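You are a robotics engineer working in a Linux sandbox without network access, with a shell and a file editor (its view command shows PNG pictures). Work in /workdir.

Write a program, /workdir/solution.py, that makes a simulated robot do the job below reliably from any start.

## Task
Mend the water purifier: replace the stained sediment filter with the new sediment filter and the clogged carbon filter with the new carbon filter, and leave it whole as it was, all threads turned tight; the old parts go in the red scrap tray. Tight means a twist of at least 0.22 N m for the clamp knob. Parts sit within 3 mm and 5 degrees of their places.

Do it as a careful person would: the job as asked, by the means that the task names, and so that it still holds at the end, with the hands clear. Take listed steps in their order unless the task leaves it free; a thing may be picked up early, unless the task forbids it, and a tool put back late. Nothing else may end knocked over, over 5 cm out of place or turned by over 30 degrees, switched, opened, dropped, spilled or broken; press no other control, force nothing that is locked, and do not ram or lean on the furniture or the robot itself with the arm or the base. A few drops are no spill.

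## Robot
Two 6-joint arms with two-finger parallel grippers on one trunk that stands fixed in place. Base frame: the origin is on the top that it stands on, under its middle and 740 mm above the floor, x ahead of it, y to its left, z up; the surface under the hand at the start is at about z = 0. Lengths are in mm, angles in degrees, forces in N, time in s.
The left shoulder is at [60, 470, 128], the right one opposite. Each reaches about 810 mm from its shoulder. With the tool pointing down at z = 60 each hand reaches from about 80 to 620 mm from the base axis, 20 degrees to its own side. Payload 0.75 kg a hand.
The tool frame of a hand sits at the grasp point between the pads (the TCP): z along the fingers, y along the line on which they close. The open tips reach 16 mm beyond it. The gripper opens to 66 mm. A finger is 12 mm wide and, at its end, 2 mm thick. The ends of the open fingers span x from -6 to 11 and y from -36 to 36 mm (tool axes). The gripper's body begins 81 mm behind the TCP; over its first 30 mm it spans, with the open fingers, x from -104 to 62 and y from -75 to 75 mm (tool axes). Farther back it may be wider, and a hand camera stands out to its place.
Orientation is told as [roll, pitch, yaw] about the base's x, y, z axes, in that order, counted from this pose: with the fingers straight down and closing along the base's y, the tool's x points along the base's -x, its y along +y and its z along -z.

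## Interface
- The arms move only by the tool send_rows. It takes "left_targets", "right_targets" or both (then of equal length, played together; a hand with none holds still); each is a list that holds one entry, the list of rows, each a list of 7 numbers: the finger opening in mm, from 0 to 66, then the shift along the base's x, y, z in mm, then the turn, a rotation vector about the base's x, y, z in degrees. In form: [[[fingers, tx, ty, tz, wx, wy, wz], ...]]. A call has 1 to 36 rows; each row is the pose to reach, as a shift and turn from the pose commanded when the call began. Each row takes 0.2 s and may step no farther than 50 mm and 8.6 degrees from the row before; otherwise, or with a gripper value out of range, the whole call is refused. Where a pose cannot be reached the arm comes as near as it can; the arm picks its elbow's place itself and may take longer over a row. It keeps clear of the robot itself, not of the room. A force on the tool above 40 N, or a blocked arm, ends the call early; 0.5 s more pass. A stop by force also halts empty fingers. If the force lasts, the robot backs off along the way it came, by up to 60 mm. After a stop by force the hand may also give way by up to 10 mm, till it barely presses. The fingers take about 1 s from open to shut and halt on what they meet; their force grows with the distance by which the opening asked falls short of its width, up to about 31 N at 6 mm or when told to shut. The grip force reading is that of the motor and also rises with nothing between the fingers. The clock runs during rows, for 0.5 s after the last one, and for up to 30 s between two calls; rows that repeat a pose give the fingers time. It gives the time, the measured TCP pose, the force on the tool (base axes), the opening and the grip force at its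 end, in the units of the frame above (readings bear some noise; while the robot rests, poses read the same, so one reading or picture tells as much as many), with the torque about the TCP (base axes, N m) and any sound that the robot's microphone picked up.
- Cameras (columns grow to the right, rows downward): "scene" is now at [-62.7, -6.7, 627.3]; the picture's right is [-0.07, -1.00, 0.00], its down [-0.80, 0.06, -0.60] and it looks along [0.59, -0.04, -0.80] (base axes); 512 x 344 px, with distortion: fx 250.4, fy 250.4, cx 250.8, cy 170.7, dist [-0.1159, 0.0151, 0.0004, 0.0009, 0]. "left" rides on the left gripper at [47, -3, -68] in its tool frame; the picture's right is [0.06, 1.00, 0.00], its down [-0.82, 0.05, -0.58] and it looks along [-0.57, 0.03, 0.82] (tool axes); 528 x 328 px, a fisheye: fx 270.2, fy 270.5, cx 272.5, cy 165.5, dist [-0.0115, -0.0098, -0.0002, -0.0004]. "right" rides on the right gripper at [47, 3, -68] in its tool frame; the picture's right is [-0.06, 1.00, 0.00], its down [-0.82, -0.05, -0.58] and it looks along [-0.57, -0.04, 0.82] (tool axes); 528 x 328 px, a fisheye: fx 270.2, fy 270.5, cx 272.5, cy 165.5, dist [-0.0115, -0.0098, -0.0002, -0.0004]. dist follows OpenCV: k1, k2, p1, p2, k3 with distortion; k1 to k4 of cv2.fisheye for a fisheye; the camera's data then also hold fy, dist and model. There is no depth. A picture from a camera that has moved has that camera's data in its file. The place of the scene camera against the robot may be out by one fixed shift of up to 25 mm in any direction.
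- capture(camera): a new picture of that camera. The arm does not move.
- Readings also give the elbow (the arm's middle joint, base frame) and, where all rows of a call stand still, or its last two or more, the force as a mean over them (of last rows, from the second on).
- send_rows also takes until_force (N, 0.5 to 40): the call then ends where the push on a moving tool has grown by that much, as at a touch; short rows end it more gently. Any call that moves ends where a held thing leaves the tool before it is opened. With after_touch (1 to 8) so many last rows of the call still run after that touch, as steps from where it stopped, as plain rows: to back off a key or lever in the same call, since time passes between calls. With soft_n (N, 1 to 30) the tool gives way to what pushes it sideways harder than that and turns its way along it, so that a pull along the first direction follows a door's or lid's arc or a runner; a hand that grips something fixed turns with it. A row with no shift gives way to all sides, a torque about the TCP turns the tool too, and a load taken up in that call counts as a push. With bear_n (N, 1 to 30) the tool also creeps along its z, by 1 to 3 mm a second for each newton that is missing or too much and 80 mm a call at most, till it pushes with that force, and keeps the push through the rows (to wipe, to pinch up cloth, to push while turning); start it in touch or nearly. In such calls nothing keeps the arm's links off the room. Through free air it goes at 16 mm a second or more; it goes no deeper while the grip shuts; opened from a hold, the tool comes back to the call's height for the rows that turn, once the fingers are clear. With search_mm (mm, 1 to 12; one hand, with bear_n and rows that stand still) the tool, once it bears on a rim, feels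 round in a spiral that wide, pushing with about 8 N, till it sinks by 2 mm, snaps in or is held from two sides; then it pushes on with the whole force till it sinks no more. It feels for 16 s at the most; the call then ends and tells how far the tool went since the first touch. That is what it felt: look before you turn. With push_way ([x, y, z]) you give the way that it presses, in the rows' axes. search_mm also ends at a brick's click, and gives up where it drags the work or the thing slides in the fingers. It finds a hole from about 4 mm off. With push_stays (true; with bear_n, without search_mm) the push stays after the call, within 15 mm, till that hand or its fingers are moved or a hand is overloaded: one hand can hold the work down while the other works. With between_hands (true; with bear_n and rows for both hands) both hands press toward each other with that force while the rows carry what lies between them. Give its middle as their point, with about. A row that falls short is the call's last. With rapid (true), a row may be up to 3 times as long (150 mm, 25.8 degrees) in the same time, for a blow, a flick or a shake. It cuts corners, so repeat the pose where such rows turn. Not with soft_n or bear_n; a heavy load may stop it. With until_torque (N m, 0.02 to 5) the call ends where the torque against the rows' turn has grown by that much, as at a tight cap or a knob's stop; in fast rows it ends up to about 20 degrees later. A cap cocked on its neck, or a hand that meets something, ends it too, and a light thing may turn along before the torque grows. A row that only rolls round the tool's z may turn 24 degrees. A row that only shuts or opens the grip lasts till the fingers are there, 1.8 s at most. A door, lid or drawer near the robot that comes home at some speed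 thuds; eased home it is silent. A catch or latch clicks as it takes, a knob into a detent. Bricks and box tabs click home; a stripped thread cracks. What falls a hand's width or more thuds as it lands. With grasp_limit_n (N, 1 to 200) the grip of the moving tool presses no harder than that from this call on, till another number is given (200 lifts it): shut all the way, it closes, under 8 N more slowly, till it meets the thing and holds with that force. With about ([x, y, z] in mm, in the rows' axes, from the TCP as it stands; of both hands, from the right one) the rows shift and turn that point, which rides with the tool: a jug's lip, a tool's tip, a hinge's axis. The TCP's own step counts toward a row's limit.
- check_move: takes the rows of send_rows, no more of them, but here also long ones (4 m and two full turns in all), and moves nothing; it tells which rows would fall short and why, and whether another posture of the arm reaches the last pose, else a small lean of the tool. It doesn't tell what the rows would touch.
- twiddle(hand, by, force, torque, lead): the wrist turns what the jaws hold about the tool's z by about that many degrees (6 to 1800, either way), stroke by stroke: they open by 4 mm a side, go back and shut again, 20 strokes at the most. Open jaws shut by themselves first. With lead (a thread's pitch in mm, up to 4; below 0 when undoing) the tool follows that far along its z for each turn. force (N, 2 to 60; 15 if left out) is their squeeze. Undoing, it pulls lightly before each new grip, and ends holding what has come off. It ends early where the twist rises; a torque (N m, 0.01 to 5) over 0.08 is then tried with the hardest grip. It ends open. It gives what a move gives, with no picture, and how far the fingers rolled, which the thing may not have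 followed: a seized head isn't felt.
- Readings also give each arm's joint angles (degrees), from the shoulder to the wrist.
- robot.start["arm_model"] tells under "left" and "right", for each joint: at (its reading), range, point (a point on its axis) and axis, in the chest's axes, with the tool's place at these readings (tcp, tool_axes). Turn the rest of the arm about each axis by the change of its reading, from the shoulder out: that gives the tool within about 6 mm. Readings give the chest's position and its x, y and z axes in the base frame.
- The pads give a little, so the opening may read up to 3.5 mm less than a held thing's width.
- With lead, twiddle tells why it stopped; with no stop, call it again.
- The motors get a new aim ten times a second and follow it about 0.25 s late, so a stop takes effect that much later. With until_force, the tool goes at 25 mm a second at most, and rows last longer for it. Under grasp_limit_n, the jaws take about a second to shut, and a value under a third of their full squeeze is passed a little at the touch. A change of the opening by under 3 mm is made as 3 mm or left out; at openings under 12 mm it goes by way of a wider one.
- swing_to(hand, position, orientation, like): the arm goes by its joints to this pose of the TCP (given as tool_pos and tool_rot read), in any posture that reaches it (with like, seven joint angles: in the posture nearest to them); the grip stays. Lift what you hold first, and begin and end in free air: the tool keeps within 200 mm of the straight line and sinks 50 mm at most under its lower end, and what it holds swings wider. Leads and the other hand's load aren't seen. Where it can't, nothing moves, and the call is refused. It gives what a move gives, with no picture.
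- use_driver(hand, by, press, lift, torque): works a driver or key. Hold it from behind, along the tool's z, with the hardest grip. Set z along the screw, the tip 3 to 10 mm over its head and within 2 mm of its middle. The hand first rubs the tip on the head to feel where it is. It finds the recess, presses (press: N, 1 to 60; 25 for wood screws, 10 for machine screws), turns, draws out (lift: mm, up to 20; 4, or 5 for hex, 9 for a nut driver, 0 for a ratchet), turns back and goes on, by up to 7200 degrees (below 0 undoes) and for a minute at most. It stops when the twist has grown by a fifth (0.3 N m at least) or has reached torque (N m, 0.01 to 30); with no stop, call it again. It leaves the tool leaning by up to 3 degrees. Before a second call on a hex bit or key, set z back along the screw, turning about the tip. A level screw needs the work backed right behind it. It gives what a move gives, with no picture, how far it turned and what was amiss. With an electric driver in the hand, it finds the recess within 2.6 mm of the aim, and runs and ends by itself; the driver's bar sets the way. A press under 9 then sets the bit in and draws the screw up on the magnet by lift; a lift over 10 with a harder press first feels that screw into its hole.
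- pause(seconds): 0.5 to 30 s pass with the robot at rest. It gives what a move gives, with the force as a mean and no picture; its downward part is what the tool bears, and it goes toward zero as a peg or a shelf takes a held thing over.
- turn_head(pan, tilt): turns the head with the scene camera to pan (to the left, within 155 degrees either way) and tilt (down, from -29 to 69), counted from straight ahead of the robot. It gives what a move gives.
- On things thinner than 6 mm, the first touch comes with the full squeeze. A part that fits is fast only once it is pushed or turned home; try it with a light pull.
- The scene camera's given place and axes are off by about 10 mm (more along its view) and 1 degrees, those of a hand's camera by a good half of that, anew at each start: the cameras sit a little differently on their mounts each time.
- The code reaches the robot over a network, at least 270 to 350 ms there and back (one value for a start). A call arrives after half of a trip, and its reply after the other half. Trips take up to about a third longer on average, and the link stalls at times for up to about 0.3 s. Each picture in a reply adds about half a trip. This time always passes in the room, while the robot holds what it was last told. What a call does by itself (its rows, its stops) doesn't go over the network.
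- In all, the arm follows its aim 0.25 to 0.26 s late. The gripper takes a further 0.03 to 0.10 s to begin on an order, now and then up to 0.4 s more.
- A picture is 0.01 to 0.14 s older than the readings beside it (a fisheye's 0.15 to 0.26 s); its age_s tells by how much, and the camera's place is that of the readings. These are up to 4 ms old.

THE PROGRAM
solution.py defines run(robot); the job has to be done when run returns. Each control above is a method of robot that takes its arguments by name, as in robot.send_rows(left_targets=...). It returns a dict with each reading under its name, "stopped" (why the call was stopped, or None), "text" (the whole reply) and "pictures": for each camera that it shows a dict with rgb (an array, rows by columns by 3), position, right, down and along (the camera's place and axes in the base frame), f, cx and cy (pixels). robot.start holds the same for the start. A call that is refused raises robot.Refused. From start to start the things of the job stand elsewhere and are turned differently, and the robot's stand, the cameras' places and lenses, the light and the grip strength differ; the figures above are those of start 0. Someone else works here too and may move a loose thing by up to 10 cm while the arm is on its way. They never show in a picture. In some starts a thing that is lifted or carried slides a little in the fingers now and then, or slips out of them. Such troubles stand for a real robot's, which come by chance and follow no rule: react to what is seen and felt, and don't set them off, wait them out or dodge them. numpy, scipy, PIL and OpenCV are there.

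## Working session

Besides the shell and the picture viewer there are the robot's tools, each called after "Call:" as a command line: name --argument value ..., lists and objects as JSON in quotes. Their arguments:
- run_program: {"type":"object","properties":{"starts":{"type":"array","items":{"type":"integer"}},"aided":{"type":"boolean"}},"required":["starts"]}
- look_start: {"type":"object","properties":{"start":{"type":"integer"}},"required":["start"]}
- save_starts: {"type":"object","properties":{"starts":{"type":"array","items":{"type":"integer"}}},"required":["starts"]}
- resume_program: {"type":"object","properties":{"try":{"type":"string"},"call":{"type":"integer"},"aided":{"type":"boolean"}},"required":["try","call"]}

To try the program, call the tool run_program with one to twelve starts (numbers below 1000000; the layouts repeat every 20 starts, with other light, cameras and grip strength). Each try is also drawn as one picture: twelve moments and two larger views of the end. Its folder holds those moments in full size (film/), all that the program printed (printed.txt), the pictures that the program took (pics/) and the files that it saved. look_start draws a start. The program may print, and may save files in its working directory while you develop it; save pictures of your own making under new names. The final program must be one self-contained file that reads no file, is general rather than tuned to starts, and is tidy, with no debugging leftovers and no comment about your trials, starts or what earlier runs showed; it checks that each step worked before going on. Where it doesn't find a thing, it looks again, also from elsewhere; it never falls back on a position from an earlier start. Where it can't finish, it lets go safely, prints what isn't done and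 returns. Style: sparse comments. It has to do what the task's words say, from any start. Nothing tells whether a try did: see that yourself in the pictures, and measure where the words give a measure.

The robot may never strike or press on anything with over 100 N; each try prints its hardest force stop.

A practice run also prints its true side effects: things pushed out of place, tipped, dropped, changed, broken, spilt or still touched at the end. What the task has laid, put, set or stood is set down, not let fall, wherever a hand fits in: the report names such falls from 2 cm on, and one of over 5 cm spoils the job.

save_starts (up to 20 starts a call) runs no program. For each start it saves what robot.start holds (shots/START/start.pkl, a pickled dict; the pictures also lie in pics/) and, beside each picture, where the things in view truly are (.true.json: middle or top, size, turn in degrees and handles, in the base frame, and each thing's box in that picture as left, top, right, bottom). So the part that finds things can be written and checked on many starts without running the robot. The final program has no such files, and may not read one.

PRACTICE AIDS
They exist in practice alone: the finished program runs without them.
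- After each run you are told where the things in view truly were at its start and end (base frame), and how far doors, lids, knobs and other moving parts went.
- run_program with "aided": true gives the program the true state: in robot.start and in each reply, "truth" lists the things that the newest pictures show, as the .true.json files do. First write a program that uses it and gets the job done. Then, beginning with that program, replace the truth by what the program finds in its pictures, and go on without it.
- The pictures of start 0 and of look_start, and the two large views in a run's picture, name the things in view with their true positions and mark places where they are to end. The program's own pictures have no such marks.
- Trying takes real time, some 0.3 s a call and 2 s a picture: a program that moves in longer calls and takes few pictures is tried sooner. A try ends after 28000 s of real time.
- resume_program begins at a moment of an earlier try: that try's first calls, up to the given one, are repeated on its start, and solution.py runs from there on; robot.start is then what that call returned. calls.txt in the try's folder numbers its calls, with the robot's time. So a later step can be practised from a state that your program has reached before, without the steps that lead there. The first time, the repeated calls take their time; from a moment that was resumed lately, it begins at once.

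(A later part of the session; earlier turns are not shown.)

```bash
cd /workdir && cat dev/p0_head.py dev/p1_geom.py dev/p2_pic.py dev/p3_fit.py
```

```text
"""Replace the sediment and carbon filters of the water purifier.

Poses are 4 x 4 matrices in mm; angles are in degrees. The arms' readings are too coarse for this
job, so every part is measured in the hand's camera by fitting its outline to the picture.
"""
import collections
import copy
import functools
import itertools
import re

import cv2
import numpy as np
from scipy import ndimage
from scipy.optimize import least_squares
from scipy.spatial.transform import Rotation

# ---------------------------------------------------------------- geometry

X, Y, Z = np.eye(3)
DOWN, FLIP = np.diag([-1.0, 1, -1]), np.diag([1.0, -1, -1, 1])
SHOULDER = {'left': np.array([60.0, 470.0, 128.0]), 'right': np.array([60.0, -470.0, 128.0])}
OTHER = {'left': 'right', 'right': 'left'}
WRIST_TO_TCP = 199.7
ARM_SPAN = 605.9
JOINT_RANGE = np.array([-150, -95, 8, -110, 22, -165]), np.array([150, 64, 172, 110, 120, 165])
WORK_AREA = np.array([-30.0, -540]), np.array([570.0, 540])
inv = np.linalg.inv
norm = np.linalg.norm


def rot(vector):
    return cv2.Rodrigues(np.radians(np.asarray(vector, float)))[0]


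def rotvec(R):
    return np.degrees(Rotation.from_matrix(R).as_rotvec())


def pose(p=(0, 0, 0), R=None):
    T = np.eye(4)
    T[:3, 3] = p
    if R is not None:
        T[:3, :3] = R
    return T


def upright(x, y, z=0.0, yaw=0.0):
    return pose((x, y, z), rot(Z * yaw))


def shifted(T, by):
    return pose(by) @ T


def apply(T, points):
    return np.asarray(points, float) @ T[:3, :3].T + T[:3, 3]


def turned(R, centre):
    return pose(centre, R) @ pose(-centre)


def unit(v):
    return v / (norm(v, axis=-1, keepdims=True) + 1e-12)


def wrap(angle, period=360.0):
    return (angle + period / 2) % period - period / 2


def heading(v):
    return np.degrees(np.arctan2(v[1], v[0]))


def yaw_of(T):
    return heading(T[:3, 0])


def lean_of(T):
    return np.degrees(np.arccos(np.clip(T[2, 2], -1, 1)))


def align(a, b, share=1.0):
    """The smallest rotation that takes direction a to direction b, or a share of it."""
    axis = np.cross(a, b)
    return rot(unit(axis) * share * np.degrees(np.arctan2(norm(axis), np.dot(a, b))))


def bearing(hand, p):
    return heading(np.asarray(p)[:2] - SHOULDER[hand][:2])


def pointing(yaw, tilt=0.0):
    """Fingers down, their tips swung forward by tilt along the heading yaw."""
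    return rot(Z * yaw) @ rot(-Y * tilt) @ DOWN


def slack(hand, T):
    """How far the wrist is from the arm's full stretch at this tool pose."""
    return ARM_SPAN - norm(T[:3, 3] - T[:3, 2] * WRIST_TO_TCP - SHOULDER[hand])


def joints(hand, T):
    """The six joint angles of a tool pose, elbow up."""
    wrist = T[:3, 3] - T[:3, 2] * WRIST_TO_TCP - SHOULDER[hand]
    upper, crank = np.hypot(59.6, 300), np.degrees(np.arctan2(59.6, 300))
    bend = np.arccos(np.clip((wrist @ wrist - upper ** 2 - 300 ** 2) / (600 * upper), -1, 1))
    raised = np.arctan2(norm(wrist[:2]), wrist[2]) - np.arctan2(300 * np.sin(bend), upper + 300 * np.cos(bend))
    forearm = rot(Z * heading(wrist)) @ rot(Y * np.degrees(raised + bend))
    return np.array([heading(wrist), np.degrees(raised) - crank, np.degrees(bend) + crank,
                     *Rotation.from_matrix(forearm.T @ T[:3, :3]).as_euler('ZYZ', degrees=True)])


def tool_at(hand, q):
    upper = rot(Z * q[0]) @ rot(Y * q[1])
    forearm = upper @ rot(Y * q[2])
    R = forearm @ rot(Z * q[3]) @ rot(Y * q[4]) @ rot(Z * q[5])
    return pose(SHOULDER[hand] + upper @ [59.6, 0, 300] + forearm[:, 2] * 300 + R[:, 2] * WRIST_TO_TCP, R)


def spin_of(hand, T):
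    """The tool's turn about the vertical, counted from the arm's own plane."""
    flat = align(T[:3, 2], -Z) @ T[:3, :3]
    return wrap(heading(-flat[:, 0]) - bearing(hand, T[:3, 3] - T[:3, 2] * WRIST_TO_TCP))


def between(hand, A, B, share):
    """A pose on the straight way from A to B that keeps the wrist within its range."""
    p, z = A[:3, 3] + (B[:3, 3] - A[:3, 3]) * share, align(A[:3, 2], B[:3, 2], share) @ A[:3, 2]
    first, last = (bearing(hand, T[:3, 3] - T[:3, 2] * WRIST_TO_TCP) + spin_of(hand, T) for T in (A, B))
    return pose(p, align(-Z, z) @ pointing(first + (last - first) * share))


# ---------------------------------------------------------------- pictures

# Hue and its tolerance, then the ranges of saturation and of brightness.
TINTS = {'blue': (214, 14, 0.3, 1, 0.12, 1), 'red': (2, 9, 0.33, 1, 0.2, 1), 'purple': (290, 32, 0.15, 0.5, 0.25, 1),
         'green': (132, 25, 0.25, 1, 0.08, 1), 'pink': (322, 22, 0.14, 0.7, 0.2, 1), 'brown': (27, 12, 0.3, 1, 0.08, 1),
         'white': (0, 180, 0, 0.2, 0.5, 1), 'grey': (0, 180, 0, 0.22, 0.14, 0.9), 'dark': (0, 180, 0, 0.34, 0, 0.6),
         'soot': (0, 180, 0, 0.34, 0.08, 0.85)}
UNKNOWN = 0.35


class Picture:
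    def __init__(self, data):
        self.rgb = data['rgb'].astype(np.float32)
        self.smooth = cv2.GaussianBlur(self.rgb, (0, 0), 0.8)
        self.focal = np.array([data['f'], data['fy']])
        self.centre = np.array([data['cx'], data['cy']])
        self.dist = np.asarray(data['dist'], float)
        self.fisheye = data['model'] == 'fisheye'
        u, _, vt = np.linalg.svd(np.array([data['right'], data['down'], data['along']]).T)
        self.pose = pose(data['position'], u @ vt)
        self.size = self.rgb.shape[1::-1]
        cols, rows = np.meshgrid(np.arange(self.size[0]), np.arange(self.size[1]))
        radius = np.hypot(cols - self.centre[0], rows - self.centre[1])
        self.clear = (cols > 2) & (rows > 2) & (cols < self.size[0] - 3) & (rows < self.size[1] - 3)
        if self.fisheye:
            self.clear &= radius < 268

    def altered(self, **changes):
        other = copy.copy(self)
        vars(other).update({'tints': self.tints, **changes})
        vars(other).pop('edge_maps', None)
        return other

    def shrunk(self, scale):
        shrink = lambda image: cv2.resize(image.astype(np.float32), None, fx=scale, fy=scale, interpolation=cv2.INTER_AREA)
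        clear = shrink(self.clear) > 0.9
        return self.altered(rgb=shrink(self.rgb), smooth=shrink(self.smooth), tints=np.array([shrink(tint) for tint in self.tints]),
                            clear=clear, size=clear.shape[::-1], focal=self.focal * scale, centre=(self.centre + 0.5) * scale - 0.5)

    def warmth(self):
        """The picture without its shading, in which a white thing shows only its silhouette."""
        warm = 100 + 120 * (self.smooth[..., [0] * 3] - self.smooth[..., [2] * 3]) / (self.smooth.max(-1, keepdims=True) + 15)
        return self.altered(rgb=warm, smooth=warm)

    def changes(self, before):
        """The picture with only what differs from an earlier one."""
        change = np.log((self.smooth + 15) / (before.smooth + 15))
        changed = ndimage.binary_opening(norm(change - np.median(change, (0, 1)), axis=-1) > 0.2, np.ones((3, 3)))
        changed = ndimage.binary_dilation(changed, iterations=6)
        return self.altered(tints=self.tints * changed, clear=self.clear & changed)

    def project(self, P):
        """Camera frame to pixels."""
        k = self.dist
        if self.fisheye:
            r = np.hypot(P[..., 0], P[..., 1]) + 1e-9
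            angle = np.arctan2(r, P[..., 2])
            t = np.minimum(angle, 1.4) ** 2
            gain = angle * (1 + t * (k[0] + t * (k[1] + t * (k[2] + t * k[3])))) / r
        else:
            depth = np.maximum(P[..., 2], 1.0)
            t = np.minimum((P[..., 0] ** 2 + P[..., 1] ** 2) / depth ** 2, 3.0)
            gain = (1 + t * (k[0] + t * (k[1] + t * k[4]))) / depth
        return P[..., :2] * gain[..., None] * self.focal + self.centre

    def rays(self, pixels):
        """Pixels to unit directions in the camera frame."""
        xy = (np.asarray(pixels, float) - self.centre) / self.focal
        seen = norm(xy, axis=-1) + 1e-9
        k = self.dist if self.fisheye else self.dist[[0, 1, 4, 4]] * [1, 1, 1, 0]
        r = seen
        for _ in range(12):
            t = r * r
            r = seen / (1 + t * (k[0] + t * (k[1] + t * (k[2] + t * k[3]))))
        angle = r if self.fisheye else np.arctan(r)
        return np.concatenate([xy * (np.sin(angle) / seen)[..., None], np.cos(angle)[..., None]], -1)

    def shows(self, uv):
        cols = np.clip(np.rint(uv[..., 0]).astype(int), 0, self.size[0] - 1)
        rows = np.clip(np.rint(uv[..., 1]).astype(int), 0, self.size[1] - 1)
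        return self.clear[rows, cols]

    def colours(self, uv):
        flat = np.asarray(uv, np.float32).reshape(len(uv), -1, 2)
        found = cv2.remap(self.smooth, flat, None, cv2.INTER_LINEAR, borderMode=cv2.BORDER_REPLICATE)
        return found.reshape(*np.shape(uv)[:-1], 3)

    def outline(self, points, tangents):
        """Pixels and picture normals of edge points given in the camera frame."""
        uv = self.project(points)
        along = unit(self.project(points + 0.2 * tangents) - uv)
        return uv, along[:, ::-1] * [1, -1]

    def crossings(self, uv, normals, reach, sign=0):
        """Offsets and strengths (0 to 1) of the picture's edges along each normal."""
        steps = np.arange(-reach - 1, reach + 1.01, 0.5)
        line = uv[:, None] + steps[:, None] * normals[:, None]
        aside = normals[:, None, ::-1] * [1.5, -1.5]
        profile = (self.colours(line) + self.colours(line + aside) + self.colours(line - aside)) / 3
        change = profile[:, 2:] - profile[:, :-2]
        slope = norm(change, axis=-1)
        slope[np.reshape(sign, (-1, 1)) * change.sum(-1) < 0] = 0
        before, at, after = slope[:, :-2], slope[:, 1:-1], slope[:, 2:]
        peak = (at >= before) & (at > after) & self.shows(line[:, 2:-2])
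        offsets = steps[2:-2] + 0.25 * (before - after) / np.minimum(before - 2 * at + after, -1e-6) * peak
        contrast = np.maximum(at - 1.5, 0) / (profile[:, 2:-2].mean(-1) + 30)
        return offsets, peak * contrast / (contrast + 0.08)

    def tints(self):
        """How well each pixel matches each tint, from 0 to 1."""
        hue, saturation, value = cv2.split(cv2.cvtColor(self.smooth / 255, cv2.COLOR_RGB2HSV))
        saturation = saturation * np.minimum(value / 0.15, 1)
        beyond = [np.max([(np.abs(wrap(hue - middle)) - tolerance) / 10, (pale - saturation) / 0.08,
                          (saturation - deep) / 0.08, (dark - value) / 0.1, (value - bright) / 0.12], 0)
                  for middle, tolerance, pale, deep, dark, bright in TINTS.values()]
        glare = self.smooth.min(-1) > 235
        return np.where(self.clear, np.clip(1 - np.array(beyond), UNKNOWN * glare, 1), UNKNOWN)

    def sample(self, maps, layers, points):
        """Values of stacked maps at points given in the camera frame."""
        uv = np.rint(self.project(points.astype(np.float32))).astype(int)
        return maps[layers, np.clip(uv[..., 1], 0, self.size[1] - 1), np.clip(uv[..., 0], 0, self.size[0] - 1)]

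    def edge_maps(self):
        """Nearness to an edge, for each of eight directions of its normal."""
        soft = cv2.GaussianBlur(self.rgb, (0, 0), 1.2)
        dx, dy = (cv2.Sobel(soft, cv2.CV_32F, i, 1 - i, scale=1 / 8) for i in (1, 0))
        light = soft.mean(-1) + 30
        maps = []
        for a in np.arange(8) * np.pi / 8:
            across = norm(dx * np.cos(a) + dy * np.sin(a), axis=-1)
            along = norm(dy * np.cos(a) - dx * np.sin(a), axis=-1)
            contrast = (np.maximum(across - 1.5 * along - 1.0, 0) / light).astype(np.float32)
            strength = contrast / (contrast + 0.06) * self.clear
            strength = cv2.GaussianBlur(cv2.dilate(strength, np.ones((3, 3))), (0, 0), 1.5)
            maps.append(np.where(self.clear, strength, 0.2))
        return np.array(maps, np.float32)


# ---------------------------------------------------------------- outline fitting

def line(a, b, spacing):
    a, b = np.asarray(a, float), np.asarray(b, float)
    n = max(2, int(norm(b - a) / spacing))
    return a + (b - a) * ((np.arange(n) + 0.5) / n)[:, None], np.tile(unit(b - a), (n, 1))


def stack(edges):
    return tuple(np.vstack(column) for column in zip(*edges))


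class Cylinder:
    def __init__(self, radius, z0, z1, at=(0, 0), edges='top side foot', solid=True):
        self.radius, self.z0, self.z1, self.edges, self.solid = radius, z0, z1, edges, solid
        self.at = np.array([*at, 0.0])

    def rim(self, z, n=24):
        a = np.arange(n) * 2 * np.pi / n
        out = np.stack([np.cos(a), np.sin(a), 0 * a], 1)
        return self.at + self.radius * out + Z * z, np.cross(Z, out)

    def corners(self):
        return np.vstack([self.rim(self.z0)[0], self.rim(self.z1)[0]])

    def gap(self, points):
        return norm((points - self.at)[..., :2], axis=-1) - self.radius

    def outline(self, eye):
        n = int(max(12, 2.2 * self.radius))
        parts = []
        for name, z, facing in (('top', self.z1, 0), ('foot', self.z0, 0), ('back', self.z1, -1), ('front', self.z0, 1), ('front', self.z1, 1)):
            if name in self.edges:
                points, tangents = self.rim(z, n)
                shown = facing * ((points - self.at) * (eye - points))[:, :2].sum(1) >= 0
                parts.append((points[shown], tangents[shown]))
        toward = eye - self.at
        distance = norm(toward[:2])
        if 'side' in self.edges and distance > self.radius + 2:
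            for side in (1, -1):
                a = np.arctan2(toward[1], toward[0]) + side * np.arccos(self.radius / distance)
                p = self.at + self.radius * np.array([np.cos(a), np.sin(a), 0])
                parts.append(line(p + Z * self.z0, p + Z * self.z1, 4.0))
        return parts

    def crossing(self, points, rays):
        p, d = (points - self.at)[:, :2], rays[:, :2]
        a, b = (d * d).sum(1) + 1e-9, (p * d).sum(1)
        root = np.sqrt(np.maximum(b * b - a * ((p * p).sum(1) - (self.radius - 0.3) ** 2), 0))
        return (-b - root) / a, (-b + root) / a


class Box:
    def __init__(self, half, z0, z1, at=(0, 0), edges='top side foot', solid=True, chamfer=3.0):
        self.half, self.z0, self.z1, self.edges, self.solid = np.ones(2) * half, z0, z1, edges, solid
        self.at, self.chamfer = np.array([*at, 0.0]), chamfer

    @property
    def plan(self):
        return self.at + np.array([[1, 1, 0], [-1, 1, 0], [-1, -1, 0], [1, -1, 0]]) * [*self.half, 0]

    def corners(self):
        return np.array([a + (b - a) * s + Z * z for a, b in zip(self.plan, np.roll(self.plan, 1, 0))
                         for s in np.arange(0, 1, 0.1) for z in (self.z0, self.z1)])

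    def gap(self, points):
        return norm(np.maximum(np.abs((points - self.at)[..., :2]) - self.half, 0), axis=-1)

    def outline(self, eye):
        parts = []
        for a, b in zip(self.plan, np.roll(self.plan, -1, 0)):
            cut = unit(b - a) * self.chamfer
            for z, name in ((self.z1, 'top'), (self.z0, 'foot')):
                if name in self.edges or (name == 'top' and 'back' in self.edges and np.cross(b - a, eye - a)[2] > 0):
                    parts.append(line(a + cut + Z * z, b - cut + Z * z, 4.0 if name == 'top' else 7.0))
            if 'side' in self.edges:
                parts.append(line(a + Z * self.z0, a + Z * self.z1, 6.0))
        return parts

    def crossing(self, points, rays):
        p, d = (points - self.at)[:, :2], rays[:, :2] + 1e-9
        a, b = (0.3 - self.half - p) / d, (self.half - 0.3 - p) / d
        return np.minimum(a, b).max(1), np.maximum(a, b).min(1)


class Model:
    """Solids and coloured spots about an origin at the thing's foot. It looks alike after a turn by period.

    The edges of its sole matter only once it has fallen. If hollow, it has too many inside to tell apart.
    """

    def __init__(self, shapes, spots, period, sole=(), hollow=False):
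        self.shapes, self.spots, self.period, self.sole, self.hollow = shapes, spots, period, sole, hollow
        self.corners = np.vstack([shape.corners() for shape in shapes])
        self.radius, self.height = norm(self.corners[:, :2], axis=1).max(), self.corners[:, 2].max()
        self.middle, self.squat = Z * self.height / 2, not period and self.height < 2 * self.radius

    def stance(self, foot, lean):
        """The pose in which it rests over a point, leaning by so much."""
        R = rot(Y * lean)
        return pose(foot - R @ self.middle * [1, 1, 0] - Z * (self.corners @ R[2]).min(), R)

    def ends(self, T):
        """The pose, and the same place with the ends swapped."""
        return [T, T @ pose(Z * self.height) @ FLIP]

    def levelled(self, T):
        """The lean of a squat thing hardly shows, so it is taken to lie flat or on its side."""
        z = T[:3, 2]
        axis = unit(z * Z if abs(z[2]) > 0.7 else z - z * Z)
        return turned(align(z, axis), apply(T, self.middle)) @ T if self.squat else T

    def summit(self, T):
        return np.array([*apply(T, self.middle)[:2], apply(T, self.corners)[:, 2].max()])

    def sunk(self, T):
        """How far it is to be raised to rest on the table, unless it seems to lie on something."""
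        lowest = apply(T, self.corners)[:, 2].min()
        return -lowest if lowest < 10 else 0.0

    def whole(self):
        return Model([*self.shapes, *self.sole], self.spots, self.period, hollow=self.hollow)

    def joined(self, other, at):
        shapes = [copy.copy(shape) for shape in other.shapes]
        for shape in shapes:
            shape.at, shape.z0, shape.z1 = shape.at + [*at[:2], 0], shape.z0 + at[2], shape.z1 + at[2]
        return Model(self.shapes + shapes, self.spots + [(tint, points + at) for tint, points in other.spots], self.period)

    def visible(self, points, eye):
        rays = eye - points + 1e-9
        seen = np.ones(len(points), bool)
        for shape in self.shapes:
            if shape.solid:
                first, last = shape.crossing(points, rays)
                low, high = np.sort([(z - points[:, 2]) / rays[:, 2] for z in (shape.z0 + 0.3, shape.z1 - 0.3)], 0)
                seen &= np.maximum(np.maximum(first, low), 0) >= np.minimum(np.minimum(last, high), 1)
        return seen

    def edges(self, eye):
        """Points and tangents of the edges that can be seen from eye."""
        points, tangents = stack(edge for shape in self.shapes for edge in shape.outline(eye))
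        seen = self.visible(points, eye)
        return points[seen], tangents[seen]

    def dots(self, eye):
        """The spots that can be seen from eye, and for each the index of its tint."""
        points = np.vstack([points for _, points in self.spots])
        tints = np.concatenate([[list(TINTS).index(tint)] * len(points) for tint, points in self.spots])
        seen = self.visible(points, eye)
        return points[seen], tints[seen]


def hide(picture, polygon, margin=3):
    mask = np.zeros(picture.clear.shape, np.uint8)
    corners = [np.rint(np.clip(polygon, -2000, 2000)).astype(np.int32)]
    cv2.fillPoly(mask, corners, 1)
    cv2.polylines(mask, corners, True, 1, 2 * margin)
    picture.clear = picture.clear & (mask == 0)


def hide_hull(picture, points):
    hide(picture, cv2.convexHull(picture.project(points).astype(np.float32))[:, 0])


def hide_shapes(picture, shapes, T):
    for shape in shapes:
        hide_hull(picture, apply(T, shape.corners()))


def nudged(T, step):
    return T @ pose(step[:3], rot(step[3:]))


def difference(A, B):
    D = inv(A) @ B
    return np.concatenate([D[:3, 3], rotvec(D[:3, :3])])


def refine(picture, edges, T, prior, spread, reaches=(7, 4, 2.5, 2), sign=0):
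    """Pull the pose T (camera frame) onto the picture's edges. Gives it, its share of matched edge and their count."""
    weight = 1 / np.asarray(spread, float) ** 2
    for reach in reaches:
        points, tangents = edges(inv(T)[:3, 3])
        uv, normals = picture.outline(apply(T, points), tangents @ T[:3, :3].T)
        shown = picture.shows(uv)
        if shown.sum() < 8:
            return T, 0.0, 0
        points, uv, normals = points[shown], uv[shown], normals[shown]
        offsets, strengths = picture.crossings(uv, normals, reach, sign)
        index = np.arange(len(uv))
        for width in (reach * 0.7, reach * 0.45, reach * 0.3):
            moved = ((picture.project(apply(T, points)) - uv) * normals).sum(1)
            slopes = np.stack([((picture.project(apply(nudged(T, step), points)) - uv) * normals).sum(1) - moved
                               for step in np.eye(6) * 0.05], 1) / 0.05
            gaps = offsets - moved[:, None]
            votes = strengths / (1 + (gaps / width) ** 2)
            best = votes.argmax(1)
            gap, strength = gaps[index, best], strengths[index, best]
            trust = strength / (1 + (gap / width) ** 2) ** 2 / max(width, 1.0) ** 2
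            T = nudged(T, np.linalg.solve(slopes.T @ (slopes * trust[:, None]) + np.diag(weight),
                                          slopes.T @ (trust * gap) - weight * difference(prior, T)))
    matched = np.minimum(strength / 0.45, 1) * np.exp(-0.5 * (gap / 1.0) ** 2)
    return T, matched.mean(), len(matched)


def slide(picture, edges, T, window, keep):
    """The best shifts of the outline across the picture, as (score, pose)."""
    points, tangents = edges(inv(T)[:3, 3])
    placed = apply(T, points)
    uv, normals = picture.outline(placed, tangents @ T[:3, :3].T)
    near = (placed[:, 2] > 0) & (np.abs(uv - np.divide(picture.size, 2)) < np.divide(picture.size, 2) + window).all(1)
    if near.sum() < 8:
        return []
    uv, normals = uv[near], normals[near]
    way = np.rint(np.arctan2(normals[:, 1], normals[:, 0]) / np.pi * 8).astype(int) % 8
    steps = np.arange(-window, window + 1, 2)
    cols, rows = (np.clip(np.rint(uv[:, i, None] + steps).astype(int), 0, picture.size[i] - 1) for i in (0, 1))
    score = (picture.edge_maps[way[:, None, None], rows[:, :, None], cols[:, None, :]] - 0.2).sum(0) / np.sqrt(len(uv))
    peaks = np.argwhere(score == ndimage.maximum_filter(score, 5))
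    middle = np.median(uv, 0)
    found = []
    for r, c in sorted(peaks, key=lambda rc: -score[tuple(rc)])[:keep]:
        turn = align(picture.rays(middle), picture.rays(middle + steps[[c, r]]))
        found.append((score[r, c], pose(R=turn) @ T))
    return found


def steps(limit, step):
    n = int(np.ceil(limit / step - 0.3))
    return np.linspace(-limit, limit, 2 * n + 1) if n > 0 else np.zeros(1)


def sweep(picture, model, camera, guess, radius, lift, turn, keep, edges=True):
    """Try the guess shifted on a grid and turned about the vertical. Gives the best few as (score, pose)."""
    middle, level = apply(guess, model.middle), abs(guess[2, 2]) > 0.999
    grain = (3 if edges else 6) * norm(apply(camera @ guess, Z * model.height)) / picture.focal[0]
    across = steps(radius, grain)
    shifts = np.stack(np.meshgrid(across, across, steps(lift, 2 * grain), indexing='ij'), -1)
    places = middle[:2] + shifts[..., :2]
    inside = ((places > WORK_AREA[0]) & (places < WORK_AREA[1])).all(-1)
    offsets = (shifts @ camera[:3, :3].T)[..., None, :]
    period, lever = (model.period, model.radius) if level else (360, max(model.radius, model.height / 2))
    poses = [turned(rot(Z * yaw), middle) @ guess
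             for yaw in steps(min(turn, period / 2), np.degrees(grain / lever) * (1.5 if edges else 2.5))]
    scores = []
    for T in camera @ poses:
        points, tints = model.dots(inv(T)[:3, 3])
        thin = slice(None, None, len(points) // 50 + 1)
        score = 0.5 * picture.sample(picture.tints, tints[thin], apply(T, points[thin]) + offsets).mean(-1)
        if edges:
            points, tangents = model.edges(inv(T)[:3, 3])
            uv, normals = picture.outline(apply(T, points), tangents @ T[:3, :3].T)
            near = np.flatnonzero((np.abs(uv - picture.centre) < picture.centre + 40).all(1))
            near = near[::len(near) // 130 + 1]
            ways = np.rint(np.arctan2(normals[near, 1], normals[near, 0]) / np.pi * 8).astype(int) % 8
            score += picture.sample(picture.edge_maps, ways, apply(T, points[near]) + offsets).sum(-1) / max(len(near), 30)
        score *= inside
        scores.append(ndimage.gaussian_filter(score, 0 if edges else 1))
    scores = np.array(scores)
    peaks = np.argwhere(scores == ndimage.maximum_filter(scores, 5))
    return [(scores[tuple(i)], shifted(poses[i[0]], shifts[tuple(i[1:])]))
            for i in peaks[np.argsort(-scores[tuple(peaks.T)])[:keep]]]


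Fit = collections.namedtuple('Fit', 'pose share tint')


def judge(picture, model, guess, spread, reaches=(5, 3.5, 2.5, 2)):
    """Refine a guess in the camera frame. Gives the pose and the shares of matched edge and tint."""
    T, share, count = refine(picture, model.edges, guess, guess, spread, reaches)
    points, tints = model.dots(inv(T)[:3, 3])
    shown = picture.shows(picture.project(apply(T, points)))
    tint = picture.sample(picture.tints, tints[shown], apply(T, points[shown])).mean() if shown.sum() > 2 else 0.0
    return Fit(T, share * min(count / 30, 1), tint)


def merit(fit):
    return fit.share + 0.5 * fit.tint


def suited(picture, model, T):
    return picture.warmth() if model.hollow and inv(T)[2, 3] < 0 else picture


def locate(picture, model, camera, guess, radius, lift, turn, lean):
    """Search a picture for a thing near a guess. Gives the best fit."""
    picture = suited(picture, model, camera @ guess)
    guesses = [guess]
    near = 25 * norm(apply(camera @ guess, Z * model.height)) / picture.focal[0]
    if radius > near:
        guesses = [T for _, T in sweep(picture, model, camera, guess, radius, 0, turn, 3, edges=False)] + guesses
    starts = [start for T in guesses for start in sweep(picture, model, camera, T, min(radius, near), lift, turn, 2)]
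    spread = [15, 15, lift + 1, lean, lean, max(lean, 5) if model.period else 0.01]
    reaches = (9, 6, 4, 2.5, 2) if lean > 5 else (5, 3.5, 2.5, 2)
    return max((judge(picture, model, camera @ T, spread, reaches) for _, T in sorted(starts, key=lambda start: -start[0])[:4]), key=merit)


def coarse(picture, model, T, radius=24):
    """The picture, shrunk so that the thing at this pose has about this radius in pixels."""
    return picture.shrunk(min(radius * norm(apply(T, model.middle)) / max(model.radius, model.height / 2) / picture.focal[0], 1))


def appraise(picture, model, T):
    """Fit a rough pose in the camera frame. Gives the fit and its credit, below 0 if the picture speaks against it."""
    spread = [10, 10, 10, 8, 8, 6] if model.period else [10, 10, 10, 4, 4, 0.01]
    picture = suited(picture, model, T)
    small = coarse(picture, model, T)
    T, share, _ = judge(picture, model, judge(small, model, T, spread).pose, spread)
    eye = inv(T)[:3, 3]
    cells = np.unique(np.rint(small.project(apply(T, model.edges(eye)[0])) / 1.7), axis=0) * 1.7
    points, tints = model.dots(eye)
    inside, tint = small.sample(small.tints, tints, apply(T, points)).mean(), np.bincount(tints).argmax()
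    colour = np.median(small.colours(small.project(apply(T, points[tints == tint]))), 0)
    body = np.zeros(small.clear.shape, np.uint8)
    cv2.fillConvexPoly(body, cv2.convexHull(np.rint(small.project(apply(T, model.corners))).astype(np.int32)), 1)
    around = (np.abs(ndimage.distance_transform_edt(1 - body) - 4) < 2) & small.clear
    alike = np.exp(-(norm(np.log((small.smooth[around] + 15) / (colour + 15)), axis=-1) / 0.6) ** 2)
    outside = small.tints[tint][around] @ alike / (around.sum() + 100)
    return T, (share - 0.5) * small.shows(cells).sum() / np.sqrt(100 * len(cells)) + 0.6 * (inside - UNKNOWN - outside)


TIP_NEAR, TIP_FAR = np.array([8.69, 0.1, 16.08]), np.array([-1.49, -0.04, 15.91])
FINGER_INSIDE, FINGER_OUTSIDE = np.array([-0.364, 0.101, -1]), np.array([0.18, 0.509, -1])


def finger_outline(opening):
    parts = [line(TIP_NEAR + 20 * FINGER_OUTSIDE, TIP_NEAR + 1.5 * FINGER_OUTSIDE, 1.5),
             line(TIP_NEAR - X, TIP_FAR + X, 1.0),
             line(TIP_FAR + 1.5 * FINGER_INSIDE, TIP_FAR + 45 * FINGER_INSIDE, 2.5)]
    points, tangents = stack(parts)
    points = points + Y * opening / 2
    return np.vstack([points, points * [1, -1, 1]]), np.vstack([tangents, tangents * [-1, 1, -1]])


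def hide_fingers(picture, tool, opening):
    knuckle = TIP_NEAR + 19 * FINGER_OUTSIDE
    path = [knuckle + Y * 250, knuckle + Y * 60, knuckle, TIP_NEAR, TIP_FAR, TIP_FAR + 80 * FINGER_INSIDE]
    points = np.vstack([np.linspace(a, b, 8) for a, b in zip(path, path[1:])]) + Y * opening / 2
    for side in (1, -1):
        uv = picture.project(apply(tool, points * [1, side, 1]))
        border = picture.centre[0] + side * 400
        hide(picture, np.vstack([uv, [uv[-1, 0], 400], [border, 400], [border, uv[0, 1]]]))


def find_fingers(picture, nominal, opening):
    """The tool's true pose in its camera's frame, from the fingers' outline."""
    edges = lambda eye: finger_outline(opening)
    nominal = nominal @ pose(X * 2.7)
    guesses = [shifted(nominal, Z * depth) for depth in (-14, -7, 0, 7, 14)]
    starts = sorted((s for guess in guesses for s in slide(picture, edges, guess, 36, 2)), key=lambda s: -s[0])
    fits = [refine(picture, edges, pose(T[:3, 3], nominal[:3, :3]), nominal, [5, 5, 7, 0.3, 0.3, 0.4], sign=-1)
            for _, T in starts[:4]]
    return max(fits, key=lambda fit: fit[1])[:2]
```

```bash
cd /workdir && cat dev/p4_parts.py dev/p5_hand.py dev/p6_a_search.py
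```

```text
# ---------------------------------------------------------------- the parts

def circle(radius, z, n=8):
    return Cylinder(radius, z, z).rim(z, n)[0]


def square(half, z):
    return np.array([[x, y, z] for x in (-half, 0, half) for y in (-half, 0, half) if x or y], float)


def ring(radius, z):
    return Cylinder(radius, z, z, edges='top', solid=False)


def filter_model(tint):
    spots = np.vstack([circle(5, 100, 4), circle(12, 100), *(circle(22, z, 5) for z in (35, 60))])
    return Model([Cylinder(22, 3, 97, edges='side foot back'), Cylinder(19.5, 0, 100, edges='top'), ring(22, 76), ring(22, 86)],
                 [(tint, spots)], 0, [ring(19.5, 0), ring(22, 14), ring(22, 24)])


def tray_model(tint, height):
    spots = np.vstack([square(30, 4), square(58, 4), Box(70, 0, height - 3).corners()[1::2]])
    return Model([Box(75, 0, height, edges='top', solid=False, chamfer=16)], [(tint, spots)], 90)


SOCKETS = {'sediment': np.array([-38.0, -38, 26]), 'carbon': np.array([38.0, -38, 26]),
           'membrane': np.array([38.0, 38, 26]), 'mineral': np.array([-38.0, 38, 26])}
COVER = Model([Box(75, 0, 56.5), Cylinder(17, 63, 76.25, edges='top side')],
              [('blue', np.vstack([circle(4, 78, 4), circle(11, 78, 12)])),
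               ('white', np.vstack([square(35, 56.5), square(66, 56.5), square(75, 28), square(35, 0), square(70, 0)]))], 90, hollow=True)
COVER_OUTLINE = Model([Box(74.6, 0, 53.5, edges='back side foot')], [], 90)
HEAD = Model([Box(70, 7, 13, edges='top foot'), Cylinder(20.5, 13, 33), ring(4.6, 33),
              *(Cylinder(27.75, 0, 7, at[:2], '', False) for at in SOCKETS.values())],
             [('grey', np.vstack([circle(14, 33, 4), *(square(half, z) for half in (45, 64) for z in (7, 13))]))], 90,
             [ring(4.6, 7), *(Cylinder(radius, 0, 7, at[:2], edges, False) for at in SOCKETS.values()
                              for radius, edges in ((27.75, 'front'), (23, 'back')))])
KNOB = Model([Cylinder(18, 4, 21, edges='top side'), ring(4.2, 21), Cylinder(11, 0, 4, edges='')],
             [('dark', np.vstack([circle(7, 21, 5), circle(13, 21, 10), circle(18, 12), circle(14, 4)]))], 0,
             [ring(18, 4), ring(4.2, 0), Cylinder(11, 0, 4, edges='front')])

HEAD_SEAT, KNOB_SEAT, COVER_SEAT = Z * 119, Z * 152, Z * 125
PITCH, THREAD, SWEEP, TWIST = 1.25, 7.5, 330.0, 0.3
STROKE = PITCH * SWEEP / 360
BASE = Box(74.5, 0, 26, edges='top', chamfer=8)
TAP, TAP_ON_ANY_SIDE = Box((32, 14), 0, 125, (100, 0), '', False), [Box(half, 0, 125, (0, 0), '', False) for half in ((132, 14), (14, 132))]
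ROD = Cylinder(4, 26, 164.5, edges='top side')
CLOSED_BODY = Model([BASE, *TAP_ON_ANY_SIDE, ROD, Box(56, 26, 126, edges='')], [('white', square(69, 26))], 90)
STRIPPED_BODY = Model([*CLOSED_BODY.shapes[:-1], *(Cylinder(22, 26, 126, at[:2], 'top') for at in SOCKETS.values())],
                      CLOSED_BODY.spots, 90)
OPEN_BODY = Model([BASE, TAP, ROD, *(Cylinder(27.75, 26, 37.5, at[:2], edges='top') for at in SOCKETS.values())],
                  [('white', square(69, 26))], 360)
OPEN_BODY = OPEN_BODY.joined(filter_model('green'), SOCKETS['membrane']).joined(filter_model('pink'), SOCKETS['mineral'])

POLE_FOOT = Cylinder(55, 0, 45)
ROBOT = [POLE_FOOT, Cylinder(32, 0, 700), *(Cylinder(72, 0, 700, at[:2]) for at in SHOULDER.values())]
PAD = np.array([2.5, 0, 13])


def off_robot(points):
    return np.min([np.maximum(shape.gap(points), points[..., 2] - shape.z1).min(-1) for shape in ROBOT], 0)


def holding(point, yaw, tilt):
    """The tool pose with the pads at a point."""
    return pose(point, pointing(yaw, tilt)) @ pose(-PAD)


YAWS = np.arange(0, 360, 15)
TURNS = np.array([upright(0, 0, 0, yaw) for yaw in YAWS])
HOLDS = np.array([[holding((0, 0, 0), yaw, tilt) for tilt in range(-40, 53, 4)] for yaw in YAWS])


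class Grip:
    """Tool poses, in a thing's frame, that put the pads where it is width across. Drawn back by over, the hand is clear.

    The grip suits a thing that leans by about lean.
    """

    def __init__(self, holds, width, over, lean=0):
        self.holds, self.width, self.over, self.lean = holds, width, over, lean
        self.opening = np.clip(width + 20, 40, 66)


def under_grip(point, width, over, tilt):
    """A grip from below, on any of four sides, that closes toward the thing's axis."""
    across = [upright(*point, heading(point) + way) @ FLIP for way in (90, -90)]
    holds = np.array([holding((0, 0, 0), 0, lean) for lean in steps(tilt, 4)])
    return Grip(np.array([turn @ T @ holds for turn in TURNS[::6] for T in across]), width, over, 180)


SIDE_GRIP = Grip(np.array([[holding(Z * 42, yaw, tilt) for tilt in range(74, 111, 4)] for yaw in range(-30, 31, 10)]), 44, 22, 90)


class Thing:
    """Something on the table. The pads take it at the height contact; depth frees it from its seat.

    When it is astray it may lean by about one of leans, and the grip fallen may be the only one left.
    """

    def __init__(self, name, own, contact=0, width=0, depth=0, leans=(0, 28, 90), fallen=SIDE_GRIP):
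        self.name, self.own, self.contact, self.depth, self.leans = name, own, contact, depth, leans
        self.top, self.fallen = Grip(pose(Z * contact) @ HOLDS, width, own.height - contact), fallen
        self.pose, self.astray = upright(300, 0), False
        self.parts, self.views = {}, {}

    @property
    def model(self):
        if self.astray:
            return self.own.whole()
        return functools.reduce(lambda model, part: model.joined(part.own, self.parts[part][:3, 3]), self.parts, self.own)

    @property
    def summit(self):
        return self.model.summit(self.pose)


# ---------------------------------------------------------------- the hands

LENS = np.array([47.0, 0, -68])
SIGHT = rot(-Y * 22) @ Z
SLACK = 12.0
AWKWARD = 60.0
MEETING = np.array([260.0, 0, 330])


class Trouble(Exception):
    pass


def jaws(opening):
    return np.array([(x, side * (opening / 2 + y), 16 - back) for back in range(0, 90, 14) for side in (1, -1)
                     for x in (-3 - 0.36 * back, 10 + 0.18 * back) for y in (0, min(3 + back / 2, 42))])


def hull(opening):
    """Points on the outside of the fingers, the gripper's body and the camera, in the tool frame."""
    body = itertools.product(np.linspace(-104, 62, 7), np.linspace(-75, 75, 7), [-81])
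    return np.array([*jaws(opening), *body, *itertools.product((35, 66), (-20, 0, 20), [-60])])


class Hand:
    """One arm. Its pose is the reading, corrected by what its camera has shown of level things."""

    def __init__(self, robot, name, readings):
        self.robot, self.name, self.readings = robot, name, readings
        self.side = 1 if name == 'left' else -1
        self.opening = 66.0
        self.held, self.grip, self.grasp = None, None, np.eye(4)
        self.skew = np.eye(3)
        self.rise = 0.0
        self.aim = DOWN if norm(rotvec(DOWN @ self.reading[:3, :3].T)) < 3 else self.reading[:3, :3]
        self.mount = inv(Picture(robot.start['pictures'][name]).pose) @ self.reading

    def read(self, key):
        return np.asarray(self.readings[f'{self.name}_{key}'], float)

    def call(self, control, **arguments):
        reply = getattr(self.robot, control)(**arguments)
        self.readings.update(reply)
        return reply

    @property
    def reading(self):
        return pose(self.read('tool_pos'), Rotation.from_euler('xyz', self.read('tool_rot'), degrees=True).as_matrix() @ DOWN)

    @property
    def width(self):
        return float(self.read('gripper_width'))

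    @property
    def spin(self):
        """The wrist's roll about the tool's z."""
        return -self.side * self.read('joint angles')[6]

    @property
    def outside(self):
        """Points on the hand and its load, in the tool frame."""
        load = [shape.corners() * [share, share, 1] for shape in self.held.own.shapes for share in (1, 0.6, 0.2)]
        return np.vstack([hull(self.width), apply(self.grasp, np.vstack(load))])

    def about_wrist(self, T, skew, rise):
        wrist = T[:3, 3] - T[:3, 2] * WRIST_TO_TCP
        swing = rot(Z * bearing(self.name, wrist))
        R = swing @ skew @ swing.T @ T[:3, :3]
        return pose(wrist + R[:, 2] * WRIST_TO_TCP + Z * rise, R)

    @property
    def pose(self):
        return self.about_wrist(self.reading, self.skew, self.rise)

    def level(self, seen, height):
        """Correct the pose by a level thing at a known height, seen at this pose in the tool frame."""
        T = self.reading
        swing = rot(Z * bearing(self.name, T[:3, 3] - T[:3, 2] * WRIST_TO_TCP))
        self.skew = swing.T @ align((T @ seen)[:3, 2], Z) @ swing
        self.rise += height - (self.pose @ seen)[2, 3]

    def send(self, path, **options):
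        """Play tool poses as rows. The command keeps the lead that it now has over the reading."""
        now = self.reading
        swing = rot(Z * bearing(self.name, now[:3, 3]))
        lead = swing.T @ self.aim @ now[:3, :3].T @ swing
        rows, aims = [], []
        for T in path:
            T = self.about_wrist(T, self.skew.T, -self.rise)
            swing = rot(Z * bearing(self.name, T[:3, 3]))
            aims.append(swing @ lead @ swing.T @ T[:3, :3])
            turn = rotvec(aims[-1] @ self.aim.T)
            if rows and norm(turn) > 1 and norm(turn - rows[-1][4:]) > 180:
                turn = turn - 360 * unit(turn)
            rows.append([self.opening, *(T[:3, 3] - now[:3, 3]), *turn])
        reply = self.call('send_rows', **{f'{self.name}_targets': [np.round(rows, 3).tolist()]}, **options)
        short = re.search(r'out of reach.*?row (\d+)', reply['text'])
        now, aim = self.reading, aims[int(short[1]) - 1 if short else -1]
        if 'now the measured' in (reply['stopped'] or ''):
            aim = now[:3, :3]
        elif reply['stopped'] or norm(rotvec(aim @ now[:3, :3].T)) > 4:
            aim = swing @ lead @ swing.T @ now[:3, :3]
        self.aim = aim
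        if self.held and ('left the tool' in (reply['stopped'] or '') or self.width < max(self.grip.width - 12, 2.5)):
            thing, self.held = self.held, None
            thing.pose, thing.astray = self.pose @ self.grasp, True
            raise Trouble(f'the {thing.name} slipped out of the fingers')
        return reply

    def roll(self, target, by, climb=0.0, rate=20.0, **options):
        """Turn about the tool's own axis, starting from the pose target."""
        n = int(np.ceil(abs(by) / rate))
        shares = [*(np.arange(1, n + 1) / n), 1.0]
        return self.send([shifted(target, Z * climb * s) @ pose(R=rot(Z * by * s)) for s in shares], **options)

    def way(self, stations, step):
        """Rows through these poses, slower at both ends."""
        legs = list(zip([self.pose, *stations], stations))
        turn = lambda A, B: 5 * max(norm(difference(between(self.name, A, B, s), between(self.name, A, B, s + 0.2))[3:]) for s in (0, 0.8))
        marks = np.cumsum([0] + [max(norm(B[:3, 3] - A[:3, 3]) / step, turn(A, B) / 7, 0.01) for A, B in legs])
        n = int(np.ceil(1.3 * marks[-1]))
        shares = np.arange(1, n + 1) / n
        places = np.interp(shares - 0.3 * np.sin(2 * np.pi * shares) / (2 * np.pi), marks / marks[-1], range(len(marks)))
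        return [between(self.name, *legs[int(at)], at % 1) for at in np.minimum(places, len(legs) - 1e-6)]

    def shaken(self, path, sizes):
        """The path with each joint shaken a little, which frees it from its friction."""
        shakes = np.outer(sizes * (-1) ** np.arange(len(path)), [1, 1, -1, 1, -1, 1])
        angles = [joints(self.name, T) for T in path]
        return [T @ inv(tool_at(self.name, q)) @ tool_at(self.name, q + shake) for T, q, shake in zip(path, angles, shakes)]

    def go(self, target, step=25.0, shake=False, via=()):
        path = self.way([*via, target], step) + (self.shaken([target] * 12, np.linspace(0.9, 0.1, 12)) if shake else []) + [target]
        while path:
            if self.send(path[:36])['stopped']:
                raise Trouble(f'the {self.name} hand met something')
            if norm((self.pose - path[:36][-1])[:3, 3]) > 70:
                raise Trouble(f'the {self.name} hand cannot reach so far')
            path = self.way(path[36:37], step) + path[37:] if path[36:] else []

    def settle(self, target, within, tries, step=25.0):
        for _ in range(tries):
            off = target[:3, 3] - self.pose[:3, 3]
            if norm(off * [1, 1, 0.25]) < within and norm(difference(self.pose, target)[3:]) < within:
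                break
            self.go(shifted(target, -Z * np.clip(0.25 * off[2], -2, 2)), step, shake=True)

    def fingers(self, opening):
        self.opening = float(opening)
        return self.send([self.pose] * 3)

    def release(self):
        grip, self.held, self.grip = self.grip, None, None
        self.fingers(grip.opening)
        self.go(self.pose @ pose(-Z * (grip.over + 25)), 8)

    def reachable(self, T):
        """The pose, drawn back toward the shoulder as far as the arm's span and its wrist ask."""
        back = -(rot(Z * bearing(self.name, T[:3, 3])) @ X)
        for _ in range(60):
            if slack(self.name, T) > SLACK / 2 and joints(self.name, T)[4] < JOINT_RANGE[1][4]:
                break
            T = shifted(T, 5 * back)
        return T

    def travel(self, target, height):
        """Up to a safe height, across, and down to the target."""
        start = self.pose
        for T in (shifted(T, Z * max(height - T[2, 3], 0)) for T in (start, target)):
            if min(norm(difference(T, end)) for end in (start, target)) > 8:
                self.go(self.reachable(T), 32)
        self.go(target, 32 if target[2, 3] > height - 8 else 20)

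    def tilt_for(self, point, yaw):
        """The least tilt with which the pads reach a point."""
        for tilt in range(50):
            if slack(self.name, holding(point, yaw, tilt)) > SLACK:
                return tilt
        return 90

    def viewpoint(self, point, distance):
        for tilt in range(0 if norm((point - SHOULDER[self.name])[:2]) > 190 else -24, 60, 2):
            R = pointing(bearing(self.name, point), tilt)
            T = pose(point - R @ (LENS + distance * SIGHT), R)
            if slack(self.name, T) > SLACK:
                break
        return T

    def picture(self):
        picture = Picture(self.robot.capture(camera=self.name)['pictures'][self.name])
        hide_fingers(picture, self.mount, self.width)
        return picture

    def calibrate(self):
        picture = Picture(self.robot.capture(camera=self.name)['pictures'][self.name])
        self.mount, share = find_fingers(picture, inv(picture.pose) @ self.reading, self.width)
        return share

    def measure(self, picture, thing, guess, radius, lift, turn):
        model, camera = thing.model, self.mount @ inv(self.pose)
        if not thing.astray:
            return locate(picture, model, camera, guess, radius, lift, turn, 4 if model.period and not self.held else 1.5)
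        middle = apply(guess, model.middle)
        facing = turned(align(Z, inv(camera)[:3, 3] - middle), middle)
        return locate(picture, model, camera @ facing, inv(facing) @ guess, radius, lift, turn, 1.5 if model.squat else 8)

    def look(self, thing, radius=12, lift=6, turn=4, picture=None):
        """Measure a thing near its last place. Tells whether it is there."""
        picture = picture or self.picture()
        if self.held:
            hide_shapes(picture, self.held.own.shapes, self.mount @ self.grasp)
        T, share, tint = self.measure(picture, thing, thing.pose, radius, lift, turn)
        seen = inv(self.mount) @ T
        enough = 0.68 if tint < 0.45 else 0.38 if thing.astray and radius < 20 else 0.5
        found = share > enough and (thing.astray or lean_of(self.pose @ seen) < 8)
        if found and thing.astray:
            self.rise += thing.own.sunk(self.pose @ seen)
            thing.pose = self.pose @ seen
        elif found:
            self.adopt(thing, seen)
        return found

    def adopt(self, thing, seen):
        """Note where a standing thing is, given its pose in the tool frame."""
        self.level(seen, thing.pose[2, 3])
        T = self.pose @ seen
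        thing.pose = upright(*T[:3, 3], yaw_of(T))
        thing.views[self.name] = thing.pose, self.skew, self.rise

    def recall(self, thing):
        """Take up again what this hand last measured at a thing."""
        if self.name in thing.views:
            thing.pose, self.skew, self.rise = thing.views[self.name]

    def inspect(self, picture=None):
        """Measure how the held thing sits in the fingers. Tells whether it could be seen."""
        picture = picture or self.picture()
        model = self.held.own
        spread = [5, 5, 8, 6, 6, 6 if model.period else 0.01]
        for swings, enough in (((0, -4, 4), 0.45), ((-9, 9, -14, 14, -19, 19), 0.55)):
            guesses = [self.mount @ pose(Z * slid) @ turned(rot(Y * swing), PAD) @ self.grasp for slid in (0, 5) for swing in swings]
            T, share, _ = max((refine(picture, model.edges, guess, guess, spread) for guess in guesses), key=lambda fit: fit[1])
            if share > enough:
                self.grasp = inv(self.mount) @ T
                return True
        return False


# ---------------------------------------------------------------- stray things

class Lead(collections.namedtuple('Lead', 'pose credit support')):
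    """How a stray thing may lie. The credit sums all pictures; the support is that of the best close one."""

    @property
    def worth(self):
        return self.credit + self.support


class Search:
    def __init__(self, table, thing):
        self.table, self.thing, self.model, self.lost = table, thing, thing.model, thing.summit
        self.views, self.leads = [], []

    def bare(self, picture, camera, floor):
        """The picture without the tints of known solids that rise over a floor."""
        rest = copy.copy(picture)
        hide_shapes(rest, [POLE_FOOT], camera)
        for other in self.table.standing:
            hide_shapes(rest, [shape for shape in other.model.shapes if shape.solid and shape.z1 > floor + 10], camera @ other.pose)
        return picture.altered(tints=np.where(rest.clear, picture.tints, UNKNOWN))

    def doubt(self, T):
        """Grows with the share of the thing that would lie inside a solid, and with the way that it would have gone."""
        points = apply(T, np.vstack([points for _, points in self.model.spots]))
        ground = np.max([top * (gap == 0) for gap, top in self.table.gaps(points, solid=True)], 0)
        buried = (points[:, 2] < ground - 12) | (off_robot(points[:, None]) < -12)
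        return buried.mean() + max(norm((self.model.summit(T) - self.lost)[:2]) - 150, 0) / 500

    def weigh(self, view, T, radius):
        camera, low, high = view
        picture = high if apply(T, self.model.corners)[:, 2].min() > 90 else low
        if radius:
            T = sweep(coarse(picture, self.model, camera @ T), self.model, camera, T, radius, 0, 0, 1)[0][1]
        T, credit = appraise(picture, self.model, camera @ T)
        return self.model.levelled(inv(camera) @ T), credit

    def guesses(self, view, place, radius, lift):
        """Rough poses that suit a view: on the table round a place, and on the purifier."""
        camera, low, high = view
        model, seat = self.model, (self.table.purifier.pose @ self.table.seats[self.thing])[:3, 3]
        grounds = [(low, place * [1, 1, 0], radius, lift, self.thing.leans)]
        if norm((seat - place)[:2]) < radius + 60:
            grounds.append((high if seat[2] > 90 else low, seat, 90, 20, (0, 15) if model.period else self.thing.leans))
        for picture, foot, radius, lift, leans in grounds:
            for lean in leans:
                T, turn = model.stance(foot, lean), 90 if lean == 90 and not model.period else 180
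                small = coarse(suited(picture, model, camera @ T), model, camera @ T, 18 if model.squat else 24)
                yield from (guess for _, guess in sweep(small, model, camera, T, radius, lift, turn, 3))

    def add(self, picture, camera, place, radius, lift):
        view = camera, self.bare(picture, camera, 0), self.bare(picture, camera, 200 if self.model.period else 125)
        for i, lead in enumerate(self.leads):
            T, credit = self.weigh(view, lead.pose, 25)
            self.leads[i] = Lead(T if credit > lead.support else lead.pose, lead.credit + credit, max(credit * picture.fisheye, lead.support))
        fits = [self.weigh(view, T, 0) for T in self.guesses(view, place, radius, lift)]
        for T, credit in sorted(fits, key=lambda fit: self.doubt(fit[0]) - fit[1])[:6]:
            earlier = sum(self.weigh(other, T, 25)[1] for other in self.views)
            self.leads.append(Lead(T, credit + earlier - self.doubt(T), max(credit * picture.fisheye, 0)))
        self.views.append(view)
        self.leads = sorted(self.leads, key=lambda lead: -lead.worth)[:12]

    def way_up(self, T):
        """A round thing looks much the same from both ends, and its plain top fits even where the sole is up."""
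        credit = lambda end: max(self.weigh(view, end, 25)[1] for view in self.views[2:]) - 0.06 * end[2, 2]
        return T if self.model.period else max(self.model.ends(T), key=credit)
```

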